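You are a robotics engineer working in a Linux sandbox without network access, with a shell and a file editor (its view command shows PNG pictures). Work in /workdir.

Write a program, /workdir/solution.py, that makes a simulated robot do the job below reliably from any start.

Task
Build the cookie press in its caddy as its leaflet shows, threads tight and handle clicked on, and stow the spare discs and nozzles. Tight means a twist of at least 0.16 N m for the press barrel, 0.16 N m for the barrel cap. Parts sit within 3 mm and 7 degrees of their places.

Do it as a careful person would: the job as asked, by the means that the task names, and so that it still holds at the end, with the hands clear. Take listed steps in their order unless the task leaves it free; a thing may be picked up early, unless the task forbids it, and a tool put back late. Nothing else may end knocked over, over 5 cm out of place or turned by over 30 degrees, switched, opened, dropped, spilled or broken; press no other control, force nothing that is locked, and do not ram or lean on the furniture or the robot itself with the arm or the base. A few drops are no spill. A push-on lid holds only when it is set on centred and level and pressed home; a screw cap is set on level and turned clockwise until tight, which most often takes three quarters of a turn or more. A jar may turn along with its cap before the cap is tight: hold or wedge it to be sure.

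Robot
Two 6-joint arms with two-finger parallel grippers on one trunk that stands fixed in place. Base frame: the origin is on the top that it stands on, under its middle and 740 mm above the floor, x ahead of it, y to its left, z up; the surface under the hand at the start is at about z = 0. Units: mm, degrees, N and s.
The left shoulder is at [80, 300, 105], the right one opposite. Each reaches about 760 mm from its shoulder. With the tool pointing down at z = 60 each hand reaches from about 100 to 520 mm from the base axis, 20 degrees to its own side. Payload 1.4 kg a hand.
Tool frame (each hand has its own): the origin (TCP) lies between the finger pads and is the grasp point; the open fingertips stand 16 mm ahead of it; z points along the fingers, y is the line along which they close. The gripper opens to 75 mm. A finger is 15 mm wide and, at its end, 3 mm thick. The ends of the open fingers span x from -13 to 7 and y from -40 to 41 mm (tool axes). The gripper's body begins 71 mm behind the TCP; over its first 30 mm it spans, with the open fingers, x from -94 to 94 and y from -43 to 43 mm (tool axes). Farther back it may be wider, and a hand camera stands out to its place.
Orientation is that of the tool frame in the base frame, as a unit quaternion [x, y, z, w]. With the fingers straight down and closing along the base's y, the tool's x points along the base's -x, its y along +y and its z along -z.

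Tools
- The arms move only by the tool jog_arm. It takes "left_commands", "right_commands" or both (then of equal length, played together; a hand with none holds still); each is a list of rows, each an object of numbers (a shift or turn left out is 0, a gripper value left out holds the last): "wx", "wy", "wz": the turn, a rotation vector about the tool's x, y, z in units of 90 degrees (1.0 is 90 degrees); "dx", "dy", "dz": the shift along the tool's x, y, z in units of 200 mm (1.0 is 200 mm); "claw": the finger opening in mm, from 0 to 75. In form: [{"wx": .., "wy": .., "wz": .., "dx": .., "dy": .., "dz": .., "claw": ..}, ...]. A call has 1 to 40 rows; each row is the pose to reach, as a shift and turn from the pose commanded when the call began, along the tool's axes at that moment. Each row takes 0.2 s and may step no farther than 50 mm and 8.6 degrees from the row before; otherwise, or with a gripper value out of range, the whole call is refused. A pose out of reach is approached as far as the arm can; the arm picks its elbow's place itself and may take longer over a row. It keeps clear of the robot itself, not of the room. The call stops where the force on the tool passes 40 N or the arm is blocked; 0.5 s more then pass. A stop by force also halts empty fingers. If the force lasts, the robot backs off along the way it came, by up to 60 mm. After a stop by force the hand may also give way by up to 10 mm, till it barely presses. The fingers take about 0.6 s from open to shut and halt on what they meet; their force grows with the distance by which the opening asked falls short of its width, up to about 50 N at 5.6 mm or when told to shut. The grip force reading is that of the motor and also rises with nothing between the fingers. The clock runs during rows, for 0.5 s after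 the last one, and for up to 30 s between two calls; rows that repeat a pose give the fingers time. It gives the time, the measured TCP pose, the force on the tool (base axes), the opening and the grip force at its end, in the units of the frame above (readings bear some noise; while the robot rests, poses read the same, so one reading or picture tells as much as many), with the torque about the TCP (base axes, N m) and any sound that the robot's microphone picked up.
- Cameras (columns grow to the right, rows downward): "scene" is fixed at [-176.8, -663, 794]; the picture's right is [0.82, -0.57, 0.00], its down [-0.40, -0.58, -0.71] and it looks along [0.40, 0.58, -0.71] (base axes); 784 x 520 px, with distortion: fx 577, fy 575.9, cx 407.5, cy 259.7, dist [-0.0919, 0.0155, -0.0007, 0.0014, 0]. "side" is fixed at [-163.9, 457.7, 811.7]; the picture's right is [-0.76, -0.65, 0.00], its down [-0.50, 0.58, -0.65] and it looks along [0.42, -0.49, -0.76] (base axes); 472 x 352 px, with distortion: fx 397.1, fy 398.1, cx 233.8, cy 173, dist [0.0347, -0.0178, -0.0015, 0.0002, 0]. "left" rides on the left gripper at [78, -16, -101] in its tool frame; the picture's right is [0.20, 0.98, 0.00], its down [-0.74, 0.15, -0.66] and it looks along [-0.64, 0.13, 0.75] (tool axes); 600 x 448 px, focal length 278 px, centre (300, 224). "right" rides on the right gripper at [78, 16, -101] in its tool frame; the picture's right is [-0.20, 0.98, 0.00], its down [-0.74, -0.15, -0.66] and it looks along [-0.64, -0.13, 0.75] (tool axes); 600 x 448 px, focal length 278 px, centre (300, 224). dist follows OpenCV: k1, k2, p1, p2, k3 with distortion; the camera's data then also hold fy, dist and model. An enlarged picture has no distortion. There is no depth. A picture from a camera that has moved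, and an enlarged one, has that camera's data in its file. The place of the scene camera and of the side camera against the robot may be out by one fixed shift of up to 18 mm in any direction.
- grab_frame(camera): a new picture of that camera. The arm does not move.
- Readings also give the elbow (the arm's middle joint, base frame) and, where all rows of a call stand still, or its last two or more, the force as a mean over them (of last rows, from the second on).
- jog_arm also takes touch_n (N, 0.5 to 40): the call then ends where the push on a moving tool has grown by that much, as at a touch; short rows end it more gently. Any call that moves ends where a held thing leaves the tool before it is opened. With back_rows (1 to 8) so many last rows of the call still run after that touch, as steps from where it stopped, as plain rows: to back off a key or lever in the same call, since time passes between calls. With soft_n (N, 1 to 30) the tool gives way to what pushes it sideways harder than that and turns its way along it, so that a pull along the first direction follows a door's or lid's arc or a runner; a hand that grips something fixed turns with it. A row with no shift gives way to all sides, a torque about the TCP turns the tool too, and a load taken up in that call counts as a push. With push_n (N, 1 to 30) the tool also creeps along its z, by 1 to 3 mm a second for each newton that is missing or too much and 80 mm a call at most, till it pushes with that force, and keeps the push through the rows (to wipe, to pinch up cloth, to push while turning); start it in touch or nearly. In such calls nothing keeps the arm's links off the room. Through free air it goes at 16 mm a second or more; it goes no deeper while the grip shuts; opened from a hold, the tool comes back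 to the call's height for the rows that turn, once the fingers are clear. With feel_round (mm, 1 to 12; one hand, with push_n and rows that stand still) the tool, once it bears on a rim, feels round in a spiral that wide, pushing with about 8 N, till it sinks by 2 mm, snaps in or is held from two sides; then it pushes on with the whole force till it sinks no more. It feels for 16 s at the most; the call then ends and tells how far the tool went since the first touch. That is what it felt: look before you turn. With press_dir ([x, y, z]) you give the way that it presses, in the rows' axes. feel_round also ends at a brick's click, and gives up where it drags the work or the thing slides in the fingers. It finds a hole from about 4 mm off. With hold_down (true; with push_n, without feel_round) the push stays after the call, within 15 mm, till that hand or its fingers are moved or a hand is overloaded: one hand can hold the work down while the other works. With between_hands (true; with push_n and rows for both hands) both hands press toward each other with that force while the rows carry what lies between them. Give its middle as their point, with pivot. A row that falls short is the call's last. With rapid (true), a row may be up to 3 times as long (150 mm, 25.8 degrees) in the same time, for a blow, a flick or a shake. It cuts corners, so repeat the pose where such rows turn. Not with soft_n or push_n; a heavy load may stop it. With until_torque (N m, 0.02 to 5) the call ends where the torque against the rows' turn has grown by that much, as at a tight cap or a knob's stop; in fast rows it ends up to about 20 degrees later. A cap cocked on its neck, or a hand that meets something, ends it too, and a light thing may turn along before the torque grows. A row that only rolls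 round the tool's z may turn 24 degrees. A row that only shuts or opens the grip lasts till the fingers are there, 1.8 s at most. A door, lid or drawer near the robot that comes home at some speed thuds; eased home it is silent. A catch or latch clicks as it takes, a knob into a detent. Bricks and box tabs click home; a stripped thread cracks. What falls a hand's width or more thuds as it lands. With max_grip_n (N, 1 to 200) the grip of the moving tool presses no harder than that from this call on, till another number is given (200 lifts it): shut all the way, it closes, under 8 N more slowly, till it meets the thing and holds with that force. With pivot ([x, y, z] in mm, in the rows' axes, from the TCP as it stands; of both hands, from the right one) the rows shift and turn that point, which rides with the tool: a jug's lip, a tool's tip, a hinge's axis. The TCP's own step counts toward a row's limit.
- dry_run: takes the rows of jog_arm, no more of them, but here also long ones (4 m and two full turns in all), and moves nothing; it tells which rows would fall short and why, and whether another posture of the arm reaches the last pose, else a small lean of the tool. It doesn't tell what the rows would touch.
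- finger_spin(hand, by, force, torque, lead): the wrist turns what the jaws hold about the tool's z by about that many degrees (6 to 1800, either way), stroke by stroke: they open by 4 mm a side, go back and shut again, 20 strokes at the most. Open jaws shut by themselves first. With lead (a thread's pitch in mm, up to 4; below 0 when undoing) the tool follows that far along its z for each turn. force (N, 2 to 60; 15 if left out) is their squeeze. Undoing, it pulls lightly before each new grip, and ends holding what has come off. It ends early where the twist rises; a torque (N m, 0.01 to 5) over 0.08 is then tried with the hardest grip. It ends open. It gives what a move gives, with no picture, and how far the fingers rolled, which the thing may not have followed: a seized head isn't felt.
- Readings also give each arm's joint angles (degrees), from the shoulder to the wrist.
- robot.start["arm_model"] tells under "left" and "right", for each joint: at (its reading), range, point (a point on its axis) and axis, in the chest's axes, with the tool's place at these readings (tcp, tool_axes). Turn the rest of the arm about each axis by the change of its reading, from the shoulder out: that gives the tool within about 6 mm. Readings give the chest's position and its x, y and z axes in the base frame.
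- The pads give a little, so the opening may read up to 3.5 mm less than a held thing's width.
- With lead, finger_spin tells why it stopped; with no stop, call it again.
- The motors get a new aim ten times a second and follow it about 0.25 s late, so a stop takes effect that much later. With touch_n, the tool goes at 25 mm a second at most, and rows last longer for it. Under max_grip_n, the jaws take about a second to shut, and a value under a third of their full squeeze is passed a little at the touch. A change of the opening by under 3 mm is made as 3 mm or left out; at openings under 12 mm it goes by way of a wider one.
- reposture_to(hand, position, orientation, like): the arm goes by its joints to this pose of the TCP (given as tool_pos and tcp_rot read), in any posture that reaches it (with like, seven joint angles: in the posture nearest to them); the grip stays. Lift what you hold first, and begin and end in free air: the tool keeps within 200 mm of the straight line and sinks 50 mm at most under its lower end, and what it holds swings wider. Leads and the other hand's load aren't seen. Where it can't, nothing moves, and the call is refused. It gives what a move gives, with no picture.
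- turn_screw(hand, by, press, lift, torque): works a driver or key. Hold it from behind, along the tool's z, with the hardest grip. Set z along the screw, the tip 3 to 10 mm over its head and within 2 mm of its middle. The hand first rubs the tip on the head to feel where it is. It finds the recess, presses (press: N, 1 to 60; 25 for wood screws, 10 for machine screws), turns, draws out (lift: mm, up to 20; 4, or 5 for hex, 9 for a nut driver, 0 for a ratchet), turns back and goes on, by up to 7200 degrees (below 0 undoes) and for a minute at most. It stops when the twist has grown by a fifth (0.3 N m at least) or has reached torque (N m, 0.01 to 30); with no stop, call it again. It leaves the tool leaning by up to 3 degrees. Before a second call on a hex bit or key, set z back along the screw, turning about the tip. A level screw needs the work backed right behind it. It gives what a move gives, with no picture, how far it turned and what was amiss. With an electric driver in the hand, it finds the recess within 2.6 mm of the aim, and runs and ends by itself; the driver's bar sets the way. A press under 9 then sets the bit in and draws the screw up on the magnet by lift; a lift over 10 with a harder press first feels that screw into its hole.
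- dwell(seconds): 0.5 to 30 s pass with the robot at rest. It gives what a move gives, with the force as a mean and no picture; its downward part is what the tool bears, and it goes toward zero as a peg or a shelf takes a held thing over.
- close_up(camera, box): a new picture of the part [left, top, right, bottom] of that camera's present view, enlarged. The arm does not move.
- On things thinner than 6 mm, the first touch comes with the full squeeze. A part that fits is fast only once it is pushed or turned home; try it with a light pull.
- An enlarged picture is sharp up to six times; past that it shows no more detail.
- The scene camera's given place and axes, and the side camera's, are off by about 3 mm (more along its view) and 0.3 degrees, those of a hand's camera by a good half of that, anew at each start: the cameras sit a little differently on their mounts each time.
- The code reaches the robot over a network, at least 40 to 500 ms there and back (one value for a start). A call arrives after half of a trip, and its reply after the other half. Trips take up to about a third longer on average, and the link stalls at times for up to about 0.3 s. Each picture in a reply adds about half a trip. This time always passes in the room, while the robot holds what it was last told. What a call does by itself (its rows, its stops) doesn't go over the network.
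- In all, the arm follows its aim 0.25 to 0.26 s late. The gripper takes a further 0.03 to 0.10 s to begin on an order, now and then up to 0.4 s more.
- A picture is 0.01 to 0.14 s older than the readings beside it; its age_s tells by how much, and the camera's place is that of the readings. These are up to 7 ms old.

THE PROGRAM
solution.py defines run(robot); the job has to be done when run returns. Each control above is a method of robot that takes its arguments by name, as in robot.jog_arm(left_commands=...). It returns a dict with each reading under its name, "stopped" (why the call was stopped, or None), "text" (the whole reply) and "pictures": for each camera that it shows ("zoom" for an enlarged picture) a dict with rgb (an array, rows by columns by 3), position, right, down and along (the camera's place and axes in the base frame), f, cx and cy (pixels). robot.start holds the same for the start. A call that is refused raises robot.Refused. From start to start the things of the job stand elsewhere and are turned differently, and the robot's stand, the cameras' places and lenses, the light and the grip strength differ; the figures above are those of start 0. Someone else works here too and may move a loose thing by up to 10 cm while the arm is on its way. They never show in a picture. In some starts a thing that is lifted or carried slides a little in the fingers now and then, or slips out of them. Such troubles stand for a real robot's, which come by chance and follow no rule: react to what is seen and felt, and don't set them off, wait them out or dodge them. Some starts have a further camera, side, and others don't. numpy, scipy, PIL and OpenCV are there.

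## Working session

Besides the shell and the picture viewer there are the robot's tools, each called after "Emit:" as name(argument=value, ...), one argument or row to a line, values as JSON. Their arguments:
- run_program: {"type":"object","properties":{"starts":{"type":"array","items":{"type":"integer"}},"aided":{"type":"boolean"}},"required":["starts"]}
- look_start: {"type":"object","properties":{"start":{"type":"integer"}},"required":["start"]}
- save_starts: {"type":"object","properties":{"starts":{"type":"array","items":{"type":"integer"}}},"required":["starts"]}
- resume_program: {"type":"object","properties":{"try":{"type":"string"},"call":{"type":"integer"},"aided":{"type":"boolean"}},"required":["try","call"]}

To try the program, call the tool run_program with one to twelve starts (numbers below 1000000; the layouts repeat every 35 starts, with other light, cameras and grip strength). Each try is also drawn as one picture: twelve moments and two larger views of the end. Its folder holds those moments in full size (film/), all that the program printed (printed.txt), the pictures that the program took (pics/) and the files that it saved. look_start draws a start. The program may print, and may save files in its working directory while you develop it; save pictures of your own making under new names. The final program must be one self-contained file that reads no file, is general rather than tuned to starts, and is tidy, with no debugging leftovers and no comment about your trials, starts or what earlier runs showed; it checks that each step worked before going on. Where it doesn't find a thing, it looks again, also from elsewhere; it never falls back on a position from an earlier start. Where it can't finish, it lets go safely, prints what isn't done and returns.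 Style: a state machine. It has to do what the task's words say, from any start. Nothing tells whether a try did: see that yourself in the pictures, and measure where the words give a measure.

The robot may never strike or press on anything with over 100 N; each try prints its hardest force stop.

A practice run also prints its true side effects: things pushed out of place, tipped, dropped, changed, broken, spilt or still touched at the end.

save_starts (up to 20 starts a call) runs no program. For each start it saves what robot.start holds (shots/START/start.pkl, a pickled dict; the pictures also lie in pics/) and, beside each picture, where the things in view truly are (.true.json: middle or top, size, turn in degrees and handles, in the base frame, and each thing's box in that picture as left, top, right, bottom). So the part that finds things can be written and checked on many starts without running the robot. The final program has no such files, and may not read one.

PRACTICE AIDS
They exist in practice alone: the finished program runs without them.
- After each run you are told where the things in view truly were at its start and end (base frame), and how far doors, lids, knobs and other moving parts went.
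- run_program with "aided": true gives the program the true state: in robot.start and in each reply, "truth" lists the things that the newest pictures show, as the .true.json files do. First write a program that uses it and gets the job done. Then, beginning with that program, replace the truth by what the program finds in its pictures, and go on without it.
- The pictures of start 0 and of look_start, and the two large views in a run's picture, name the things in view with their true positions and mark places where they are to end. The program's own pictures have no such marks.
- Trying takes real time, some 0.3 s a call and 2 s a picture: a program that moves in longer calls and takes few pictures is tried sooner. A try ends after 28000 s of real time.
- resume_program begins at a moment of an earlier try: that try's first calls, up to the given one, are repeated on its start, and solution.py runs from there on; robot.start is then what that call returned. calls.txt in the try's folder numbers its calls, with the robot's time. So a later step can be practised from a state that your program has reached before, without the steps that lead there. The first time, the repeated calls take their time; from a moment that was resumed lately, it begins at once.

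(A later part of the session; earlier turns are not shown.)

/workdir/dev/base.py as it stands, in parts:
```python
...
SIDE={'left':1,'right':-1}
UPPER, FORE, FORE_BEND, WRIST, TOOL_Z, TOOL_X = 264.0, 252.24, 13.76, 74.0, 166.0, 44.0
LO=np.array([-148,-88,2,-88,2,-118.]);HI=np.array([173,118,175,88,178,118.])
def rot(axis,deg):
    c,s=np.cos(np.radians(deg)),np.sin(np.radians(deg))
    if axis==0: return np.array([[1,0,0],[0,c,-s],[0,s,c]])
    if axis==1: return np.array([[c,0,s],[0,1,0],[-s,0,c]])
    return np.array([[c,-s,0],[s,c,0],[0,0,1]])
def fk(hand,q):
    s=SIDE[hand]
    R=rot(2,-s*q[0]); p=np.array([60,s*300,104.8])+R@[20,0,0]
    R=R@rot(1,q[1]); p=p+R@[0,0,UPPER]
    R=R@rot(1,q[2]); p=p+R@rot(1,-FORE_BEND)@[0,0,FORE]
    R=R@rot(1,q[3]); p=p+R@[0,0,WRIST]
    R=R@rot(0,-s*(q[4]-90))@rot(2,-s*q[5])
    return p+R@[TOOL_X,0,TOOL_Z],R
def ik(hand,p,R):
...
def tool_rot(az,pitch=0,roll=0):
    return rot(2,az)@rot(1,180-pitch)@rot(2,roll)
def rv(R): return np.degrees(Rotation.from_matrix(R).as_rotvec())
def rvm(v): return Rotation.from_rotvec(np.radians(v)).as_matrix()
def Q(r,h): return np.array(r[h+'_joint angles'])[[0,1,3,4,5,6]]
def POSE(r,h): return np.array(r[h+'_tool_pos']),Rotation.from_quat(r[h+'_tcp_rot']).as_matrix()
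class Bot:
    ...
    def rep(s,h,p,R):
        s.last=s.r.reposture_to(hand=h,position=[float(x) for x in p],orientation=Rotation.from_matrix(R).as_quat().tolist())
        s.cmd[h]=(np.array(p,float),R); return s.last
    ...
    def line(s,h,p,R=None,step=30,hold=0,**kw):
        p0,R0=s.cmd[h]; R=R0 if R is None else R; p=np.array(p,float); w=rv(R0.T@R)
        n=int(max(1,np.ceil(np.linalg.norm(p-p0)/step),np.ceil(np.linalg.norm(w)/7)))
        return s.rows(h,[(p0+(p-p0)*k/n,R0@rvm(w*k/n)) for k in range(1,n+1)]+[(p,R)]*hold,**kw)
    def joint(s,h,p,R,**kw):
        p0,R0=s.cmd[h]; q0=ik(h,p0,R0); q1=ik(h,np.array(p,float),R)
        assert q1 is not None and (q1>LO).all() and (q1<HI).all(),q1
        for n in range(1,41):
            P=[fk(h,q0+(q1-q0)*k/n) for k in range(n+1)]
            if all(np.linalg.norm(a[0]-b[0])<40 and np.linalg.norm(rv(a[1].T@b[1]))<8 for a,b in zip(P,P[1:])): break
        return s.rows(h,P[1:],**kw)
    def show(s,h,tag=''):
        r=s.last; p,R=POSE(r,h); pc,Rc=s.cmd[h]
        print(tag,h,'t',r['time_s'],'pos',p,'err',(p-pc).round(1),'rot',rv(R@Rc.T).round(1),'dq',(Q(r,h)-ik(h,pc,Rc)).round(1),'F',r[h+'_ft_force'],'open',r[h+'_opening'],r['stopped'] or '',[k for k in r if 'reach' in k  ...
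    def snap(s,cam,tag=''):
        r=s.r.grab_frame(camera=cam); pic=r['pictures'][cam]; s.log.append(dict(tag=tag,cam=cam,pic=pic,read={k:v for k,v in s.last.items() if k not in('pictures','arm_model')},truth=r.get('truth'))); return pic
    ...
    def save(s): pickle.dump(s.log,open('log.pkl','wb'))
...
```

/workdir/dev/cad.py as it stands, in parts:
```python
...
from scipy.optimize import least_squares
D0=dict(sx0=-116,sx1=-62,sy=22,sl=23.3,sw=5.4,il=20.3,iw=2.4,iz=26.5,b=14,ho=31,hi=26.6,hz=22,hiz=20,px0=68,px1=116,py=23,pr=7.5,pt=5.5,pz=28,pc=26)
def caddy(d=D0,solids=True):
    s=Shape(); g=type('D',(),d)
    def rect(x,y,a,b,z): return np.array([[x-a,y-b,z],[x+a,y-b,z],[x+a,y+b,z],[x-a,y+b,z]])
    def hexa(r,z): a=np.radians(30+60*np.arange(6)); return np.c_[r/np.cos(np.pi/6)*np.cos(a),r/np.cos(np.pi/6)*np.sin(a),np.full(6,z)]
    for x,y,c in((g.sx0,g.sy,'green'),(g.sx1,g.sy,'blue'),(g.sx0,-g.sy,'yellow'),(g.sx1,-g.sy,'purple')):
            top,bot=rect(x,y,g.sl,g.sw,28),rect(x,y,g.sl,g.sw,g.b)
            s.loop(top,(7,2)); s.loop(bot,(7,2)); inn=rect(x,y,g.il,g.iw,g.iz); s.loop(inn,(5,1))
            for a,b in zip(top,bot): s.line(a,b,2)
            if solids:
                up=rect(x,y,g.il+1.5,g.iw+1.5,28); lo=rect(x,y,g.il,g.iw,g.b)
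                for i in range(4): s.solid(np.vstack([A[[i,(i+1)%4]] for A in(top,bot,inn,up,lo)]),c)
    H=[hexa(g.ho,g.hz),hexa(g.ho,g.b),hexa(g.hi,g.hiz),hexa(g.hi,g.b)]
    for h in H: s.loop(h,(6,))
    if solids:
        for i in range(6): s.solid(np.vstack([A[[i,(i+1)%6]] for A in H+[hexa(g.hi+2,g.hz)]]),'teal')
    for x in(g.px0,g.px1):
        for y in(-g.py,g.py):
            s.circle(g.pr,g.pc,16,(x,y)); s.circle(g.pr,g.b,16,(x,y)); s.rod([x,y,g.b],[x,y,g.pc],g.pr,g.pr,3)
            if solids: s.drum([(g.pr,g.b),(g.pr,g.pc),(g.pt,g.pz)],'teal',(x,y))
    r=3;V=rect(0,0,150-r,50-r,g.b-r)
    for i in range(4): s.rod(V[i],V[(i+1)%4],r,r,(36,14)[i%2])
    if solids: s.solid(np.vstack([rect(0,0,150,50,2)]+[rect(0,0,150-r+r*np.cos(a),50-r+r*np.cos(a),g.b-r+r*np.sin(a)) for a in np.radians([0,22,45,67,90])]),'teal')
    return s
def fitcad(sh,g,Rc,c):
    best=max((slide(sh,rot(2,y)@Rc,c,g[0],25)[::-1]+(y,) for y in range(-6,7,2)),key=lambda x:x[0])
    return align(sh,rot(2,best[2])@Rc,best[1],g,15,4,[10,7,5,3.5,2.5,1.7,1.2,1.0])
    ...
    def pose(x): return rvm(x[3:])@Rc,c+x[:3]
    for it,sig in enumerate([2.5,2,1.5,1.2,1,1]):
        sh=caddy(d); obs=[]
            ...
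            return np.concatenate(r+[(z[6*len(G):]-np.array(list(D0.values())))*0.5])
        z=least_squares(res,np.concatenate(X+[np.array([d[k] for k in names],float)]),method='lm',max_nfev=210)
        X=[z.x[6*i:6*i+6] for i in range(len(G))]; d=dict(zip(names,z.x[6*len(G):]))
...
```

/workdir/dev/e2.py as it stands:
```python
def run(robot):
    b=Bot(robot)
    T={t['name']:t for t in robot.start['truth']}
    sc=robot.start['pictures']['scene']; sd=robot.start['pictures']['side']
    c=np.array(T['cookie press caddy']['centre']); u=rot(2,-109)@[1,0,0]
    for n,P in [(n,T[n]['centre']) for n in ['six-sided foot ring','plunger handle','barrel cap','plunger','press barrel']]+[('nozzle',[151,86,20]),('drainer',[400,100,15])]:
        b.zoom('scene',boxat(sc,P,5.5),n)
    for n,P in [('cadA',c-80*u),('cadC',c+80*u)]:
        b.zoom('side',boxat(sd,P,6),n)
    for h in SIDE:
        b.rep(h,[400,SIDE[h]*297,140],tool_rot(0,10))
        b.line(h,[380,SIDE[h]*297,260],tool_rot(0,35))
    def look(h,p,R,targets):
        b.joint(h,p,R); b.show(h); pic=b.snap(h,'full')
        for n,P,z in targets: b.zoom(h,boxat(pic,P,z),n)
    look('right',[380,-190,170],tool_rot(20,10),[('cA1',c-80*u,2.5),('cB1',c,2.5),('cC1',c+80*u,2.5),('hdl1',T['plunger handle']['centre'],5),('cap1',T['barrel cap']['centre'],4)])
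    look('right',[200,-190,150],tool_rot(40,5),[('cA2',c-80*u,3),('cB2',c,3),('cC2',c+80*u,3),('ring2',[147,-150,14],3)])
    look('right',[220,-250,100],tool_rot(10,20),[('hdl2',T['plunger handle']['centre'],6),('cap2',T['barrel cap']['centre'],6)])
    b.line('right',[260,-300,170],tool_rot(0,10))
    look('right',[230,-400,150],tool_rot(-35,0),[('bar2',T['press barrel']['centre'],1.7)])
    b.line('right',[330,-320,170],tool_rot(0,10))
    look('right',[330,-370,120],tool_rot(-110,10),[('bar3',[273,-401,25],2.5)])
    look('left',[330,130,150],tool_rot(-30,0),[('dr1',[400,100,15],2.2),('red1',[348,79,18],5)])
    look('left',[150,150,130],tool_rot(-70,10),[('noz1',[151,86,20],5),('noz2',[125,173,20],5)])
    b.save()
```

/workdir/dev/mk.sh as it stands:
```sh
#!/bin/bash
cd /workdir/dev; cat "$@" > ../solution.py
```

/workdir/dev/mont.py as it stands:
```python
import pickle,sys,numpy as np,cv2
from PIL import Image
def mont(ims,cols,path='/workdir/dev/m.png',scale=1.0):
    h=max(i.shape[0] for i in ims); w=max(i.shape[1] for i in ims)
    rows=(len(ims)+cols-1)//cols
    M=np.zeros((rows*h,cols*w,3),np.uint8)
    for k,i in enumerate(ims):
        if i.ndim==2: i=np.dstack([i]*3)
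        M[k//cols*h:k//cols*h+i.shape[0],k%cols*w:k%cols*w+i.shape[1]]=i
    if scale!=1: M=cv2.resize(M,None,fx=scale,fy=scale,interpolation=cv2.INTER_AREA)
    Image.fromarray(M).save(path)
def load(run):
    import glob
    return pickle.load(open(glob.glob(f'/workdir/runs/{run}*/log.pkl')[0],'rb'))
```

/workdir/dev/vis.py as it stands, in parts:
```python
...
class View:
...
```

View /workdir/dev/m.png

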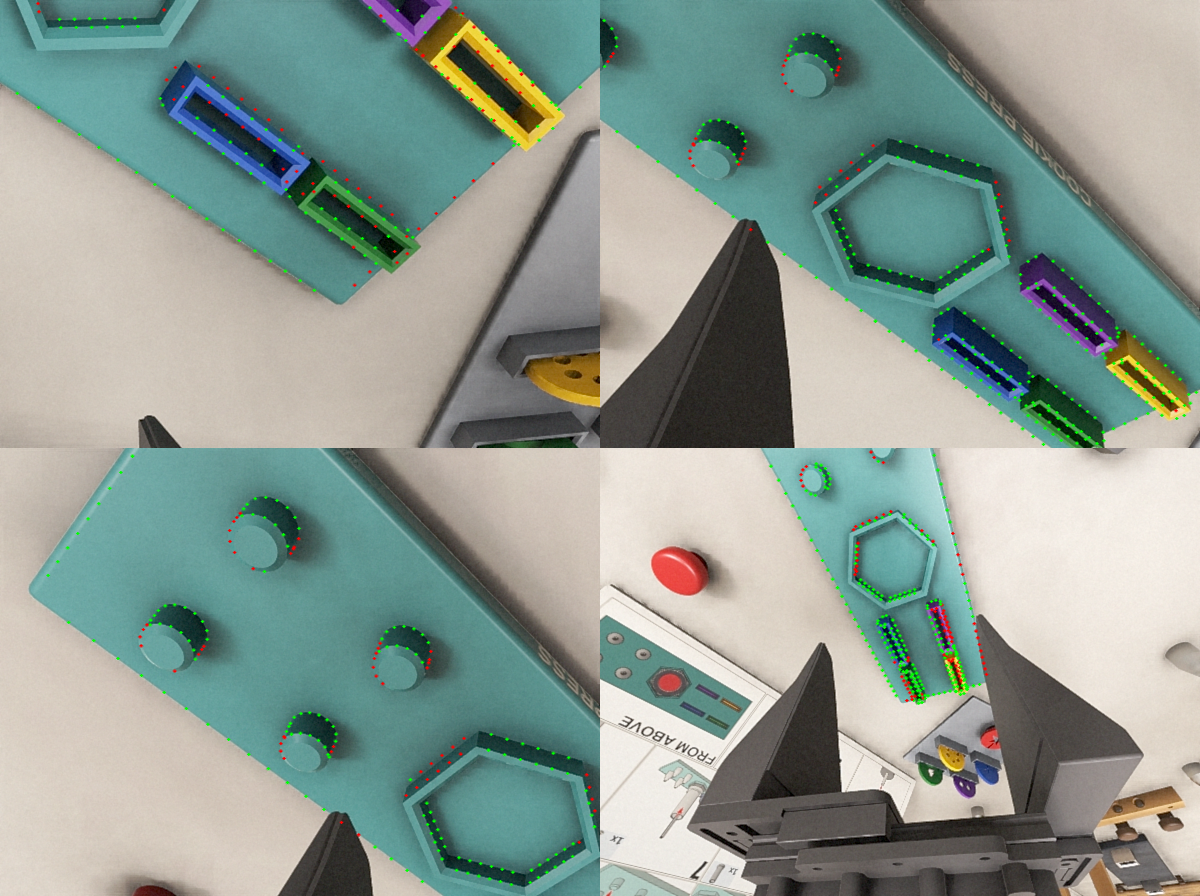

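```bash
cd /workdir/dev; python3 - <<'E'
s=open('cad.py').read()
s=s.replace("b=14,ho=31,hi=26.6,hz=22,hiz=20,px0=68,px1=116,py=23,pr=7.5,pt=5.5,pz=28,pc=26)","b=13,sb=14,so=0,po=0,hx=0,hy=0,ho=31,hi=26.6,hz=21,hiz=19,px0=68,px1=116,py=23,pr=7.5,pt=5.5,pz=27,pc=25)")
s=s.replace("top,bot=rect(x,y,g.sl,g.sw,28),rect(x,y,g.sl,g.sw,g.b)","y=y+g.so; top,bot=rect(x,y,g.sl,g.sw,28),rect(x,y,g.sl,g.sw,g.sb)").replace("for y in(-g.py,g.py)","for y in(g.po-g.py,g.po+g.py)")
s=s.replace("np.c_[r/np.cos(np.pi/6)*np.cos(a),r/np.cos","np.c_[g.hx+r/np.cos(np.pi/6)*np.cos(a),g.hy+r/np.cos").replace("[2.5,2,1.5,1.2,1,1]","[6,5,5,4,4,3,3,2.5,2,1.5,1.2,1,1]").replace("max_nfev=210","max_nfev=160")
open('cad.py','w').write(s)
E
time python3 cad.py | tail -9
```

```text
{'sx0': -118.61, 'sx1': -64.48, 'sy': 22.13, 'sl': 23.36, 'sw': 5.51, 'il': 20.16, 'iw': 2.36, 'iz': 26.56, 'b': 14.22, 'sb': 14.23, 'so': 1.84, 'po': 0.68, 'hx': -0.23, 'hy': -0.19, 'ho': 31.25, 'hi': 26.41, 'hz': 23.1, 'hiz': 21.13, 'px0': 65.95, 'px1': 114.1, 'py': 23.18, 'pr': 7.42, 'pt': 5.5, 'pz': 27.0, 'pc': 26.04}
[[ -2.03 -15.9    0.71   0.17   0.27  -0.17]
 [ -0.24  10.46   0.7    2.4    0.32  -1.57]
 [ -3.98   4.6   -0.04   2.     1.12  -1.82]
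 [ -1.44   9.24   0.07   2.22   0.11  -1.62]
 [ -1.91   6.04   0.47   1.89   0.38  -2.19]
 [ -4.71   5.77  -0.68   1.84   0.72  -1.99]
 [  0.23   6.19   1.24   1.92   0.55  -2.18]
 [ -7.52   2.06  -2.36   1.72   1.91  -1.99]]
real	0m45.975s
user	0m45.456s
sys	0m0.587s
```

View /workdir/dev/m.png

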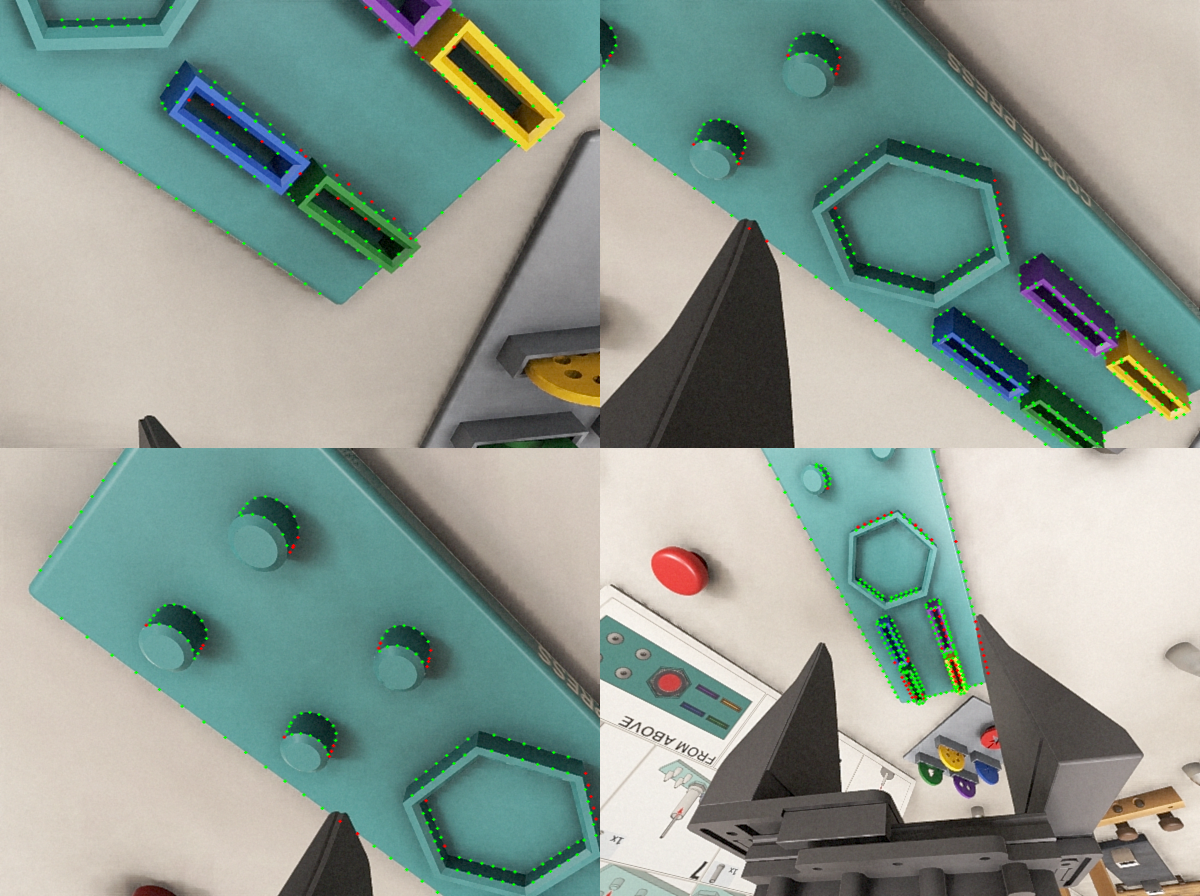

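```bash
cd /workdir; cat > dev/e3.py <<'E'
def run(robot):
    b=Bot(robot); rng=np.random.default_rng(1)
    T={t['name']:t for t in robot.start['truth']}
    c=np.array(T['cookie press caddy']['centre']); u=rot(2,T['cookie press caddy']['yaw'])@[1,0,0]
    park={}
    for h in SIDE:
        b.rep(h,[390,SIDE[h]*297,140],tool_rot(0,10))
        b.line(h,[370,SIDE[h]*297,270],tool_rot(0,35)); park[h]=([300,SIDE[h]*330,290],tool_rot(0,35)); b.joint(h,*park[h])
    for h in SIDE:
        s=SIDE[h]; Rc=np.array([[0.2026*s,0.9792,0],[-0.7378,0.1537*s,-0.6574],[-0.644,0.1321*s,0.7536]]).T; pc=np.array([77.5,-16*s,-100])
        b.joint(h,[260,s*60,240],tool_rot(-50*s,25)); n=0
        while n<30:
            p=rng.uniform([100,-140,70],[380,140,260]); R=tool_rot(rng.uniform(-150,150),rng.uniform(-10,45))@rot(0,rng.uniform(-10,10)); q=ik(h,p,R)
            if q is None or (q<LO+4).any() or (q>HI-4).any() or (p-R@[44,0,166])[0]>400: continue
            C=(c+np.linspace(-140,140,8)[:,None]*u-(p+R@pc))@(R@Rc); uv=C[:,:2]/C[:,2:]*278+[300,224]
            if ((C[:,2]>0)&(uv[:,0]>20)&(uv[:,0]<580)&(uv[:,1]>15)&(uv[:,1]<175)).sum()<6: continue
            q0=ik(h,*b.cmd[h])
            if min(fk(h,q0+(q-q0)*k/10)[0][2] for k in range(11))<65: continue
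            b.joint(h,p,R); b.snap(h,'cal'); b.log[-1]['cmd']=q; n+=1
            if b.last['stopped']: b.show(h)
            if n%5==0:
                for d in rng.normal(0,3,(2,3)):
                    b.line(h,p+d); b.snap(h,'small'); b.log[-1]['cmd']=ik(h,p+d,R)
        b.joint(h,[260,s*60,240],tool_rot(-50*s,25)); b.joint(h,*park[h])
    b.log.append(T); b.save()
E
dev/mk.sh base.py e3.py
```

```text
(no output)
```

Emit:
run_program(
  starts=[3,4,12],
  aided=true,
)

```text
start 3: the program ran to its end; ended at 166 s after 180 calls; force stops 0; side effects: none; picture: runs/007_start3/film.png
truly, at the start (base frame, mm): cookie press caddy middle [291.0, -5.0, 14.0], turned -90.0 degrees; six-sided foot ring middle [239.0, -229.0, 14.0], turned 105.0 degrees; red pattern disc middle [316.0, 228.0, 18.0], turned -87.0 degrees; green pattern disc middle [413.0, 201.0, 26.0], turned -87.0 degrees; blue pattern disc middle [364.0, 259.0, 26.0], turned -87.0 degrees; yellow pattern disc middle [368.0, 199.0, 26.0], turned -87.0 degrees; purple pattern disc middle [409.0, 261.0, 26.0], turned -87.0 degrees; plunger middle [442.0, -271.0, 80.0], turned 145.0 degrees; icing nozzle middle [366.0, 325.0, 20.0], turned -14.0 degrees; icing nozzle middle [114.0, 94.0, 20.0], turned 97.0 degrees; icing nozzle middle [187.0, 64.0, 20.0], turned 130.0 degrees; icing nozzle middle [408.0, 380.0, 20.0], turned 161.0 degrees; press barrel middle [404.0, 42.0, 25.0], turned -92.0 degrees; barrel cap middle [117.0, -100.0, 9.0], turned 146.0 degrees; plunger handle middle [199.0, -346.0, 14.0], turned -18.0 degrees; disc drainer middle [361.0, 230.0, 10.0], turned -87.0 degrees
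truly, at the end (base frame, mm): cookie press caddy middle [291.0, -5.0, 14.0], turned -90.0 degrees; six-sided foot ring middle [239.0, -229.0, 14.0], turned 105.0 degrees; red pattern disc middle [316.0, 228.0, 18.0], turned -87.0 degrees; green pattern disc middle [413.0, 201.0, 26.0], turned -87.0 degrees; blue pattern disc middle [364.0, 259.0, 26.0], turned -87.0 degrees; yellow pattern disc middle [368.0, 199.0, 26.0], turned -87.0 degrees; purple pattern disc middle [409.0, 261.0, 26.0], turned -87.0 degrees; plunger middle [442.0, -271.0, 80.0], turned 145.0 degrees; icing nozzle middle [366.0, 325.0, 20.0], turned -14.0 degrees; icing nozzle middle [114.0, 94.0, 20.0], turned 97.0 degrees; icing nozzle middle [187.0, 64.0, 20.0], turned 130.0 degrees; icing nozzle middle [408.0, 380.0, 20.0], turned 161.0 degrees; press barrel middle [404.0, 42.0, 25.0], turned -92.0 degrees; barrel cap middle [117.0, -100.0, 9.0], turned 146.0 degrees; plunger handle middle [199.0, -346.0, 14.0], turned -18.0 degrees; disc drainer middle [361.0, 230.0, 10.0], turned -87.0 degrees

start 4: the program ran to its end; ended at 164 s after 180 calls; force stops 0; side effects: none; picture: runs/007_start4/film.png
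truly, at the start (base frame, mm): cookie press caddy middle [294.0, 6.0, 14.0], turned -87.0 degrees; six-sided foot ring middle [140.0, 41.0, 14.0], turned -119.0 degrees; red pattern disc middle [350.0, 259.0, 18.0], turned -90.0 degrees; green pattern disc middle [445.0, 227.0, 26.0], turned -90.0 degrees; blue pattern disc middle [399.0, 287.0, 26.0], turned -90.0 degrees; yellow pattern disc middle [400.0, 227.0, 26.0], turned -90.0 degrees; purple pattern disc middle [444.0, 287.0, 26.0], turned -90.0 degrees; plunger middle [412.0, -255.0, 80.0], turned 55.0 degrees; icing nozzle middle [200.0, 396.0, 20.0], turned -176.0 degrees; icing nozzle middle [346.0, 360.0, 20.0], turned -57.0 degrees; icing nozzle middle [401.0, 116.0, 20.0], turned -39.0 degrees; icing nozzle middle [380.0, -35.0, 20.0], turned -82.0 degrees; press barrel middle [446.0, -160.0, 25.0], turned 179.0 degrees; barrel cap middle [173.0, -106.0, 9.0], turned 86.0 degrees; plunger handle middle [172.0, -227.0, 14.0], turned -172.0 degrees; disc drainer middle [395.0, 259.0, 10.0], turned -90.0 degrees
truly, at the end (base frame, mm): cookie press caddy middle [294.0, 6.0, 14.0], turned -87.0 degrees; six-sided foot ring middle [140.0, 41.0, 14.0], turned -119.0 degrees; red pattern disc middle [350.0, 259.0, 18.0], turned -90.0 degrees; green pattern disc middle [445.0, 227.0, 26.0], turned -90.0 degrees; blue pattern disc middle [399.0, 287.0, 26.0], turned -90.0 degrees; yellow pattern disc middle [400.0, 227.0, 26.0], turned -90.0 degrees; purple pattern disc middle [444.0, 287.0, 26.0], turned -90.0 degrees; plunger middle [412.0, -255.0, 80.0], turned 55.0 degrees; icing nozzle middle [200.0, 396.0, 20.0], turned -176.0 degrees; icing nozzle middle [346.0, 360.0, 20.0], turned -57.0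 degrees; icing nozzle middle [401.0, 116.0, 20.0], turned -39.0 degrees; icing nozzle middle [380.0, -35.0, 20.0], turned -82.0 degrees; press barrel middle [446.0, -160.0, 25.0], turned 179.0 degrees; barrel cap middle [173.0, -106.0, 9.0], turned 86.0 degrees; plunger handle middle [172.0, -227.0, 14.0], turned -172.0 degrees; disc drainer middle [395.0, 259.0, 10.0], turned -90.0 degrees

start 12: the program ran to its end; ended at 210 s after 180 calls; force stops 0; side effects: none; picture: runs/007_start12/film.png
truly, at the start (base frame, mm): cookie press caddy middle [313.0, 37.0, 14.0], turned -88.0 degrees; six-sided foot ring middle [105.0, 23.0, 14.0], turned 115.0 degrees; red pattern disc middle [283.0, 286.0, 18.0], turned -85.0 degrees; green pattern disc middle [380.0, 263.0, 26.0], turned -85.0 degrees; blue pattern disc middle [330.0, 319.0, 26.0], turned -85.0 degrees; yellow pattern disc middle [335.0, 259.0, 26.0], turned -85.0 degrees; purple pattern disc middle [375.0, 323.0, 26.0], turned -85.0 degrees; plunger middle [501.0, -315.0, 80.0], turned -116.0 degrees; icing nozzle middle [516.0, 452.0, 20.0], turned -81.0 degrees; icing nozzle middle [456.0, 257.0, 20.0], turned -173.0 degrees; icing nozzle middle [455.0, 329.0, 20.0], turned 36.0 degrees; icing nozzle middle [193.0, 98.0, 20.0], turned 5.0 degrees; press barrel middle [354.0, -203.0, 25.0], turned 143.0 degrees; barrel cap middle [106.0, -167.0, 9.0], turned 179.0 degrees; plunger handle middle [387.0, -334.0, 14.0], turned 82.0 degrees; disc drainer middle [327.0, 290.0, 10.0], turned -85.0 degrees
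truly, at the end (base frame, mm): cookie press caddy middle [313.0, 37.0, 14.0], turned -88.0 degrees; six-sided foot ring middle [105.0, 23.0, 14.0], turned 115.0 degrees; red pattern disc middle [283.0, 286.0, 18.0], turned -85.0 degrees; green pattern disc middle [380.0, 263.0, 26.0], turned -85.0 degrees; blue pattern disc middle [330.0, 319.0, 26.0], turned -85.0 degrees; yellow pattern disc middle [335.0, 259.0, 26.0], turned -85.0 degrees; purple pattern disc middle [375.0, 323.0, 26.0], turned -85.0 degrees; plunger middle [501.0, -315.0, 80.0], turned -116.0 degrees; icing nozzle middle [516.0, 452.0, 20.0], turned -81.0 degrees; icing nozzle middle [456.0, 257.0, 20.0], turned -173.0 degrees; icing nozzle middle [455.0, 329.0, 20.0], turned 36.0 degrees; icing nozzle middle [193.0, 98.0, 20.0], turned 5.0 degrees; press barrel middle [354.0, -203.0, 25.0], turned 143.0 degrees; barrel cap middle [106.0, -167.0, 9.0], turned 179.0 degrees; plunger handle middle [387.0, -334.0, 14.0], turned 82.0 degrees; disc drainer middle [327.0, 290.0, 10.0], turned -85.0 degrees
```

```bash
ls /workdir/runs; du -sh /workdir/runs; df -h /workdir | tail -1
```

```text
003_start0
004_start0
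005_start0
006_start0
007_start12
007_start3
007_start4
410M	/workdir/runs
/dev/vda        252G  2.0G   80G   3% /
```

```bash
cd /workdir/dev; sed -i 's/^D0=.*/D0=dict(sx0=-118,sx1=-64,sy=22,sl=23.3,sw=5.4,il=20.2,iw=2.4,iz=26.5,b=14,sb=14,so=2,po=0,hx=0,hy=0,ho=31.2,hi=26.5,hz=23,hiz=21,px0=66,px1=114,py=23,pr=7.45,pt=5.5,pz=28,pc=26)/' cad.py; cat > pnp.py <<'E'
from cad import *
import sys,time
np.set_printoptions(suppress=True,linewidth=200)
sh=caddy(); out={}
for run in sys.argv[1:]:
    L=load(run); T=L.pop(); Rc=rot(2,T['cookie press caddy']['yaw']); c=np.array(T['cookie press caddy']['centre'])*[1,1,0]; o=[]
    for l in L:
        v=View(l['pic']); R,t,q,C=fitcad(sh,[v],Rc,c)
        o.append(dict(h=l['cam'],tag=l['tag'],q=Q(l['read'],l['cam']),cmd=l['cmd'],R=R,t=t,conf=q,C=C,Rv=v.R,pv=v.p,read=l['read']))
    out[run]=(o,Rc,c); print(run,np.array([x['conf'] for x in o]).round(2))
pickle.dump(out,open('pnp.pkl','wb'))
E
time python3 pnp.py 007_start3 007_start4 007_start12
```

```text
007_start3 [0.74 0.69 0.75 0.71 0.78 0.78 0.78 0.72 0.76 0.75 0.74 0.75 0.74 0.74 0.78 0.7  0.77 0.75 0.77 0.77 0.78 0.76 0.74 0.74 0.76 0.74 0.75 0.73 0.76 0.76 0.77 0.76 0.76 0.74 0.76 0.81 0.76 0.7  0.72
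 0.74 0.74 0.74 0.75 0.73 0.71 0.75 0.76 0.76 0.77 0.78 0.67 0.71 0.77 0.7  0.71 0.71 0.77 0.68 0.67 0.72 0.69 0.69 0.7  0.67 0.67 0.68 0.72 0.71 0.71 0.71 0.69 0.65 0.66 0.69 0.66 0.64 0.64 0.61
 0.76 0.69 0.77 0.73 0.74 0.74]
007_start4 [0.76 0.7  0.74 0.75 0.8  0.8  0.81 0.76 0.78 0.79 0.77 0.76 0.77 0.77 0.8  0.76 0.78 0.78 0.79 0.8  0.79 0.79 0.78 0.78 0.78 0.75 0.77 0.75 0.79 0.78 0.76 0.79 0.82 0.82 0.82 0.78 0.72 0.77 0.77
 0.75 0.75 0.74 0.69 0.77 0.69 0.75 0.73 0.72 0.73 0.68 0.79 0.71 0.79 0.8  0.81 0.8  0.71 0.73 0.79 0.73 0.8  0.8  0.8  0.73 0.71 0.74 0.71 0.73 0.73 0.73 0.74 0.73 0.71 0.65 0.67 0.68 0.67 0.73
 0.7  0.71 0.77 0.7  0.69 0.7 ]
007_start12 [0.73 0.66 0.71 0.76 0.72 0.72 0.71 0.74 0.77 0.76 0.75 0.72 0.73 0.73 0.77 0.69 0.78 0.74 0.76 0.77 0.77 0.77 0.77 0.75 0.72 0.75 0.75 0.75 0.73 0.8  0.76 0.79 0.79 0.79 0.79 0.77 0.76 0.75 0.76
 0.67 0.67 0.67 0.8  0.31 0.74 0.73 0.78 0.77 0.78 0.73 0.74 0.78 0.8  0.78 0.78 0.78 0.74 0.76 0.79 0.7  0.76 0.76 0.76 0.79 0.72 0.76 0.77 0.73 0.74 0.74 0.67 0.68 0.36 0.38 0.24 0.2  0.28 0.34
 0.29 0.29 0.   0.   0.   0.  ]
real	1m25.156s
user	1m22.971s
sys	0m2.275s
```

```bash
cd /workdir/dev; python3 -c "import matplotlib" ; cat > cal.py <<'E'
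from vis import *
from scipy.optimize import least_squares
np.set_printoptions(suppress=True,linewidth=200,precision=2)
D=pickle.load(open('pnp.pkl','rb'))
def chain(hand,q):
    s=SIDE[hand]; out=[]
    R=rot(2,-s*q[0]); p=np.array([60,s*300,104.8]); out.append((p,np.array([0,0,-s])))
    p=p+R@[20,0,0]; out.append((p,R[:,1])); R=R@rot(1,q[1]); p=p+R@[0,0,UPPER]; out.append((p,R[:,1]))
    R=R@rot(1,q[2]); p=p+R@rot(1,-FORE_BEND)@[0,0,FORE]; out.append((p,R[:,1]))
    R=R@rot(1,q[3]); p=p+R@[0,0,WRIST]; out.append((p,-s*R[:,0])); R=R@rot(0,-s*(q[4]-90)); out.append((p,-s*R[:,2]))
    R=R@rot(2,-s*q[5]); return out,p+R@[TOOL_X,0,TOOL_Z],R
def torque(hand,q):
    J,p,R=chain(hand,q); P=[j[0] for j in J]
    M=[(1,1.24,(P[1]+P[2])/2),(2,0.85,(P[2]+P[3])/2),(3,0.46,(P[3]+P[4])/2),(4,0.35,P[4]+R[:,2]*5),(5,0.7,P[4]+R@[5,0,70])]
    return np.array([sum(m*9.81e-3*np.cross(c-J[i][0],[0,0,-1])@J[i][1] for k,m,c in M if k>=i) for i in range(6)])
if __name__=='__main__':
  for run,(o,Rc,c) in D.items():
    for h in SIDE:
        O=[x for x in o if x['h']==h]; prev=None; rows=[]
        for x in O:
            p,R=POSE(x['read'],h); x['qq']=ik(h,p,R); x['dir']=np.sign(x['qq']-prev) if prev is not None else np.zeros(6); x['mv']=x['qq']-prev if prev is not None else np.zeros(6);prev=x['qq']; x['tau']=torque(h,x['qq'])
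            x['pc']=R.T@(x['pv']-p); x['Rcam']=R.T@x['Rv']
            M=Rc@x['R'].T; pt=M@(p-x['t'])+c; Rt=M@R; x['dq']=ik(h,pt,Rt)-x['qq']
        O=[x for x in O if x['conf']>0.55]
        print(run,h,'mean',np.mean([x['dq'] for x in O],0),'sd',np.std([x['dq'] for x in O],0),'cam',np.mean([x['pc'] for x in O],0),np.std([x['pc'] for x in O],0))
        if run=='007_start4' and h=='right':
            for x in O[:28]: print(x['tag'][0],x['qq'].round(0),x['dq'],x['tau'][1:5].round(1),x['mv'].round(0))
E
python3 cal.py
```

```text
007_start3 left mean [ 3.77 -1.02  0.16 -0.77  1.79  2.47] sd [1.73 1.12 0.8  0.8  1.36 1.31] cam [ 78.06 -16.01 -99.51] [0.36 0.42 0.3 ]
007_start3 right mean [ 3.39  0.02  0.58 -1.57  2.55  1.54] sd [1.38 1.63 0.97 0.97 1.12 1.33] cam [  77.59   16.34 -101.02] [0.22 0.26 0.19]
007_start4 left mean [ 1.95  0.65 -0.22  0.34  3.01  1.07] sd [1.16 0.59 0.39 0.36 0.88 0.91] cam [ 78.14 -15.93 -99.87] [0.45 0.26 0.26]
007_start4 right mean [ 0.67 -0.08  1.08  1.12  2.42  3.02] sd [0.68 0.43 0.63 0.73 0.43 0.81] cam [  77.72   16.25 -101.17] [0.2  0.22 0.18]
c [ 40.  10.  81.  80.  68. -83.] [-0.18 -0.19  0.9   1.1   2.07  2.21] [6.2 4.9 0.2 0.1] [0. 0. 0. 0. 0. 0.]
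c [ 57.  -0. 114.  38. 114.  32.] [0.21 0.29 0.86 0.59 2.   2.18] [ 5.3  5.3  0.6 -0.2] [ 17. -10.  33. -42.  46. 116.]
c [ 57. -11. 109.  54.  84. -28.] [ 0.65 -0.22  0.72  1.84  2.83  3.01] [3.9 5.4 0.6 0. ] [  0. -11.  -5.  16. -30. -60.]
c [ 62. -33. 127.  45.  92.  -8.] [ 0.21 -0.49  1.06  1.67  2.01  2.24] [ 1.4  5.6  0.9 -0. ] [  5. -22.  19. -10.   8.  20.]
c [ 45. -11. 111.  56.  95.  12.] [ 0.65 -0.41  1.12  0.79  2.25  2.61] [ 3.8  5.3  0.5 -0. ] [-17.  22. -16.  11.   2.  20.]
s [ 45. -10. 111.  56.  95.  12.] [ 0.76 -0.33  1.04  0.86  2.33  2.79] [ 3.9  5.3  0.6 -0. ] [-0.  1. -1. -0. -0. -0.]
s [ 46. -10. 111.  56.  95.  13.] [ 0.39 -0.36  1.13  0.75  2.21  2.61] [ 3.9  5.3  0.5 -0. ] [1. 0. 0. 0. 0. 1.]
c [ 27.   9. 109.  38.  50. -49.] [-0.2   0.57 -0.44  2.45  1.86  1.6 ] [6.4 5.1 0.5 0.3] [-18.  20.  -2. -17. -45. -62.]
c [ 62.  -4. 107.  65. 112.  40.] [0.34 0.1  1.   0.83 2.28 2.72] [ 4.5  5.   0.2 -0.2] [ 34. -13.  -2.  27.  62.  89.]
c [ 59.  -9. 121.  35.  93.  -8.] [ 0.19 -0.04  1.24  0.78  2.1   2.05] [ 4.3  5.5  0.8 -0. ] [ -3.  -5.  14. -30. -19. -48.]
c [ 80.   5.  86.  64. 121.  45.] [ 0.76 -0.16  2.06  0.5   2.53  2.69] [ 5.8  5.2  0.5 -0.2] [ 22.  14. -35.  29.  28.  54.]
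c [ 72.  -4. 103.  80. 121.  72.] [0.54 0.32 1.09 0.67 2.51 3.25] [ 4.2  4.8  0.  -0.2] [-8. -9. 17. 15. -0. 26.]
s [ 72.  -4. 103.  80. 121.  72.] [0.65 0.33 1.08 0.75 2.47 3.2 ] [ 4.2  4.8  0.  -0.2] [-0. -0. -0.  0.  0.  0.]
s [ 70.  -4. 104.  79. 121.  70.] [0.68 0.28 1.06 0.81 2.45 3.14] [ 4.2  4.8  0.  -0.2] [-1. -0.  0. -1. -0. -1.]
c [ 45.  -4. 104.  58.  87.   8.] [ 1.17 -0.6   0.95  1.23  3.05  3.38] [4.7 5.3 0.5 0. ] [-26.   0.   0. -21. -34. -63.]
c [ 53. -11.  89.  80.  82.   0.] [ 1.91 -1.    1.33  1.27  3.54  4.2 ] [3.3 4.8 0.5 0.1] [  8.  -7. -15.  22.  -5.  -8.]
c [ 71.  -3. 101.  59. 107.  34.] [ 0.53 -0.03  1.41  0.87  2.45  2.7 ] [ 4.9  5.3  0.5 -0.1] [ 18.   8.  12. -21.  25.  34.]
c [ 54. -14. 114.  48.  88.  -7.] [ 0.59 -0.44  1.38  0.93  2.45  2.31] [3.6 5.5 0.7 0. ] [-17. -11.  13. -12. -19. -41.]
c [ 48. -21. 123.  50. 110.  31.] [0.7  0.15 0.81 0.77 2.13 2.73] [ 2.6  5.4  0.6 -0.1] [-6. -7.  9.  3. 22. 38.]
s [ 49. -21. 123.  51. 111.  32.] [0.31 0.13 0.81 0.76 2.1  2.64] [ 2.6  5.4  0.6 -0.1] [ 1.  0. -0.  0.  1.  1.]
s [ 48. -21. 124.  50. 111.  32.] [0.65 0.19 0.79 0.73 2.15 2.72] [ 2.6  5.4  0.6 -0.1] [-1. -0.  0. -0. -0. -1.]
c [ 73.  12. 108.  31. 117.  29.] [0.01 0.29 1.35 0.34 1.81 1.85] [ 6.9  5.2  0.6 -0.2] [ 25.  33. -16. -19.   6.  -2.]
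c [ 41.   1. 104.  58.  87.  19.] [ 0.73 -0.19  0.61  1.16  2.66  3.15] [5.3 5.2 0.4 0. ] [-32. -12.  -3.  27. -30. -10.]
c [ 55.  -8. 102.  62.  98.  37.] [ 0.68 -0.2   1.13  0.91  2.46  2.84] [ 4.3  5.3  0.5 -0. ] [14. -8. -2.  4. 11. 18.]
c [ 48. -18. 102.  72.  82. -10.] [ 2.12 -0.69  0.37  2.12  3.6   4.32] [2.6 5.  0.5 0.1] [ -7. -11.   0.  11. -16. -46.]
c [ 93.  -1. 111.  73. 127.  89.] [0.2  0.37 1.48 0.58 2.38 2.87] [ 4.5  4.7 -0.1 -0.3] [45. 17.  9.  0. 45. 98.]
s [ 93.  -1. 112.  72. 127.  89.] [0.28 0.23 1.82 0.34 2.5  2.74] [ 4.5  4.7 -0.1 -0.3] [ 0.  0.  1. -1.  0.  0.]
s [ 93.  -1. 112.  71. 127.  89.] [0.33 0.35 1.7  0.37 2.52 2.88] [ 4.5  4.7 -0.1 -0.3] [-0. -0.  0. -0.  0. -0.]
007_start12 left mean [ 0.83 -0.06  0.26  1.43 -0.13 -0.63] sd [0.96 0.72 0.52 0.37 0.69 0.82] cam [  78.04  -16.37 -100.01] [0.47 0.35 0.32]
007_start12 right mean [-2.05  0.69  0.51  2.3  -0.21 -0.93] sd [0.66 1.08 1.68 1.47 0.62 0.77] cam [  77.4    16.16 -101.  ] [0.28 0.3  0.26]Traceback (most recent call last):
  File "<string>", line 1, in <module>
    import matplotlib
ModuleNotFoundError: No module named 'matplotlib'
```

```bash
cd /workdir/dev; cat > cal2.py <<'E'
from cal import *
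def prep(o,h):
    O=[x for x in o if x['h']==h]; prev=None; play=np.zeros(6)
    for x in O:
        p,R=POSE(x['read'],h); x['qq']=ik(h,p,R); mv=x['qq']-prev if prev is not None else np.zeros(6); prev=x['qq']
        play=np.clip(play+mv/0.3,-1,1); x['dir']=play.copy(); x['tau']=torque(h,x['qq']); x['p']=p; x['Rt']=R
    return [x for x in O if x['conf']>0.55]
blocks=dict(off=6,cad=3,mountR=3,mountT=3,comp=4,back=6,baseT=1,baseR=2,scale=6,sin=12,gsign=2)
sig=dict(off=3,cad=np.array([10,10,3]),mountR=2,mountT=3,comp=1,back=1,baseT=3,baseR=1,scale=2,sin=1,gsign=1)
def fit(O,h,Rc,c,use):
    n=sum(blocks[k] for k in use)
    def un(z):
        d={k:np.zeros(v) for k,v in blocks.items()}; i=0
        for k in use: d[k]=z[i:i+blocks[k]]; i+=blocks[k]
        return d
    def err(z):
        d=un(z); r=[]
        for x in O:
            q=x['qq']+d['off']+np.r_[0,d['comp'],0]*x['tau']+d['back']*x['dir']+d['scale']*(x['qq']-[45,0,100,60,90,0])/100+d['sin'][:6]*np.sin(np.radians(x['qq']))+d['sin'][6:]*np.cos(np.radians(x['qq']))+np.r_[0,0,0,d['gsign'],0]*np.tanh(x['tau']/0.05)
            p,R=fk(h,q); p0,R0=fk(h,x['qq']); B=rvm(np.r_[d['baseR'],0]); b0=np.array([60,SIDE[h]*300,0]); p=B@(p-b0)+b0+[0,0,d['baseT'][0]]; R=B@R
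            Rv=R@rvm(d['mountR'])@R0.T@x['Rv']; pv=p+R@(d['mountT']+R0.T@(x['pv']-p0))
            Rk=rot(2,d['cad'][2])@Rc; ck=c+np.r_[d['cad'][:2],0]
            M=x['Rv']@Rv.T; r.append(np.r_[M@(ck-pv)+x['pv']-x['t'],rv(M@Rk@x['R'].T)])
        return np.array(r)
    def res(z): d=un(z); return np.r_[(err(z)/[.5,.5,.5,.15,.15,.15]).ravel(),np.concatenate([d[k]/sig[k] for k in use])]
    z=least_squares(res,np.zeros(n),loss='soft_l1',max_nfev=15).x; e=err(z); d=un(z)
    return e,{k:d[k] for k in use}
if __name__=='__main__':
  for run,(o,Rc,c) in D.items():
    for h in SIDE:
        O=prep(o,h)
        for use in (['off','cad'],['off','cad','mountR','mountT'],['off','cad','mountR','mountT','comp'],['off','cad','mountR','mountT','comp','back','gsign','baseT','baseR']):
            e,d=fit(O,h,Rc,c,use); print(run[4:],h,len(use),'rms',np.sqrt((e**2).mean(0)),*([f'{k}{v}' for k,v in d.items()] if len(use)>4 else []))
E
time python3 cal2.py
```

```text
start3 left 2 rms [1.57 1.63 1.55 0.27 0.42 0.25]
start3 left 4 rms [0.96 0.84 1.08 0.35 0.47 0.19]
start3 left 5 rms [0.85 1.01 1.14 0.3  0.39 0.19] off[ 0.7   0.31 -1.37 -1.75 -0.42  0.15] cad[ 8.68 -5.86 -0.63] mountR[-0.22 -0.64  1.  ] mountT[ 2.54 -1.23  0.18] comp[0.04 0.03 0.66 0.92]
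start3 left 9 rms [0.92 0.93 0.59 0.19 0.26 0.19] off[ 1.04 -0.3   0.34 -1.78 -0.62  0.36] cad[ 1.56 -1.68 -0.47] mountR[ 0.1  -0.15  0.26] mountT[ 0.94 -0.41 -0.89] comp[ 0.12 -0.09  0.7   1.51] back[-0.06  0.01 -0.02 -0.07 -0.01 -0.05] gsign[-0.07  0.17] baseT[-0.35] baseR[-0.17 -1.62]
start3 right 2 rms [1.26 1.74 2.39 0.33 0.53 0.25]
start3 right 4 rms [1.13 0.76 1.94 0.46 0.38 0.27]
start3 right 5 rms [1.07 0.78 1.8  0.5  0.38 0.24] off[ 0.5  -0.9   1.07 -1.49 -0.11 -0.87] cad[3.92 0.26 1.19] mountR[ 0.95 -0.28 -1.58] mountT[1.84 1.45 4.18] comp[ 0.05 -0.15  0.44  1.1 ]
start3 right 9 rms [0.83 0.59 0.92 0.25 0.18 0.19] off[ 0.58 -0.45  0.5  -1.87 -0.43 -1.5 ] cad[1.15 0.95 1.43] mountR[ 0.15 -0.07 -0.59] mountT[ 0.3  -0.37  1.14] comp[ 0.11 -0.    0.33  0.47] back[-0.11 -0.    0.02  0.03 -0.03 -0.06] gsign[0.05 0.1 ] baseT[-1.28] baseR[-0.34 -1.4 ]
start4 left 2 rms [1.15 1.24 1.39 0.29 0.43 0.25]
start4 left 4 rms [0.93 0.83 1.22 0.4  0.4  0.22]
start4 left 5 rms [0.79 0.94 1.2  0.37 0.36 0.21] off[ 0.36  0.37 -1.36  0.3   1.4  -0.04] cad[ 1.77 -0.12 -0.4 ] mountR[-0.47 -0.53  0.68] mountT[ 1.42 -0.73  2.23] comp[0.02 0.15 0.53 0.66]
start4 left 9 rms [0.39 0.35 0.52 0.11 0.21 0.1 ] off[ 0.21  0.69 -0.58  0.01  1.25 -0.05] cad[ 0.25  0.46 -0.09] mountR[ 0.06 -0.12  0.08] mountT[-0.58  0.13  1.29] comp[0.04 0.08 0.32 0.93] back[-0.12 -0.01  0.    0.   -0.04 -0.05] gsign[0.1 0.1] baseT[0.25] baseR[ 0.16 -1.29]
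start4 right 2 rms [1.11 2.65 2.22 0.3  0.72 0.26]
start4 right 4 rms [1.02 1.2  1.84 0.53 0.43 0.28]
start4 right 5 rms [0.97 1.16 1.64 0.53 0.44 0.28] off[-0.34 -0.24  1.52  2.04  1.53  3.42] cad[-3.34 -0.85 -0.91] mountR[ 0.49 -0.78 -0.5 ] mountT[6.5  3.39 2.93] comp[ 0.05 -0.31  0.77  1.31]
start4 right 9 rms [1.02 0.88 0.84 0.13 0.24 0.2 ] off[-0.52  0.54 -0.34  2.03  1.22  3.08] cad[-3.09 -0.07 -0.89] mountR[-0.09 -0.2   0.  ] mountT[3.6  1.58 2.64] comp[ 0.02 -0.    0.54  0.41] back[-0.1   0.   -0.   -0.03 -0.06 -0.05] gsign[0.06 0.16] baseT[-1.13] baseR[-0.34 -1.37]
start12 left 2 rms [1.52 2.51 1.94 0.3  0.39 0.27]
start12 left 4 rms [1.09 0.65 0.92 0.38 0.37 0.23]
start12 left 5 rms [0.83 0.82 0.96 0.32 0.34 0.23] off[-0.56 -0.02  1.14  0.94 -1.11 -0.82] cad[-1.79  0.47 -0.01] mountR[-0.32 -0.48  1.12] mountT[ 4.83 -1.7  -1.79] comp[ 0.01 -0.19  0.69  1.44]
start12 left 9 rms [0.4  0.27 0.31 0.1  0.25 0.12] off[-0.85  0.75 -0.35  0.79 -1.51 -0.84] cad[-2.8   0.19  0.22] mountR[ 0.02 -0.03  0.85] mountT[ 3.18 -0.72 -2.12] comp[0.03 0.08 0.31 1.28] back[-0.12 -0.01  0.01 -0.   -0.03 -0.01] gsign[0.14 0.1 ] baseT[-0.68] baseR[-0.06 -1.36]
start12 right 2 rms [1.74 1.84 1.88 0.3  0.35 0.23]
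start12 right 4 rms [1.46 1.33 1.21 0.36 0.25 0.24]
start12 right 5 rms [2.03 2.51 1.66 0.31 0.27 0.26] off[-1.59  0.47  0.34  2.48  0.19  0.89] cad[-0.62 -0.17 -1.29] mountR[-0.06  0.29  0.02] mountT[-0.46  0.35  0.06] comp[ 0.06  0.01  0.42 -0.34]
start12 right 9 rms [2.35 2.79 1.64 0.43 0.27 0.33] off[-1.53  0.08  0.14  1.62  0.12  0.39] cad[-0.33  0.14 -0.99] mountR[-0.07  0.37  0.4 ] mountT[-0.28 -0.04 -0.11] comp[ 0.11  0.12  0.43 -0.13] back[-0.19  0.02  0.16  0.07 -0.14 -0.18] gsign[ 0.33 -0.09] baseT[0.26] baseR[-0.03 -0.11]
real	0m48.647s
user	0m48.730s
sys	0m0.044s
```

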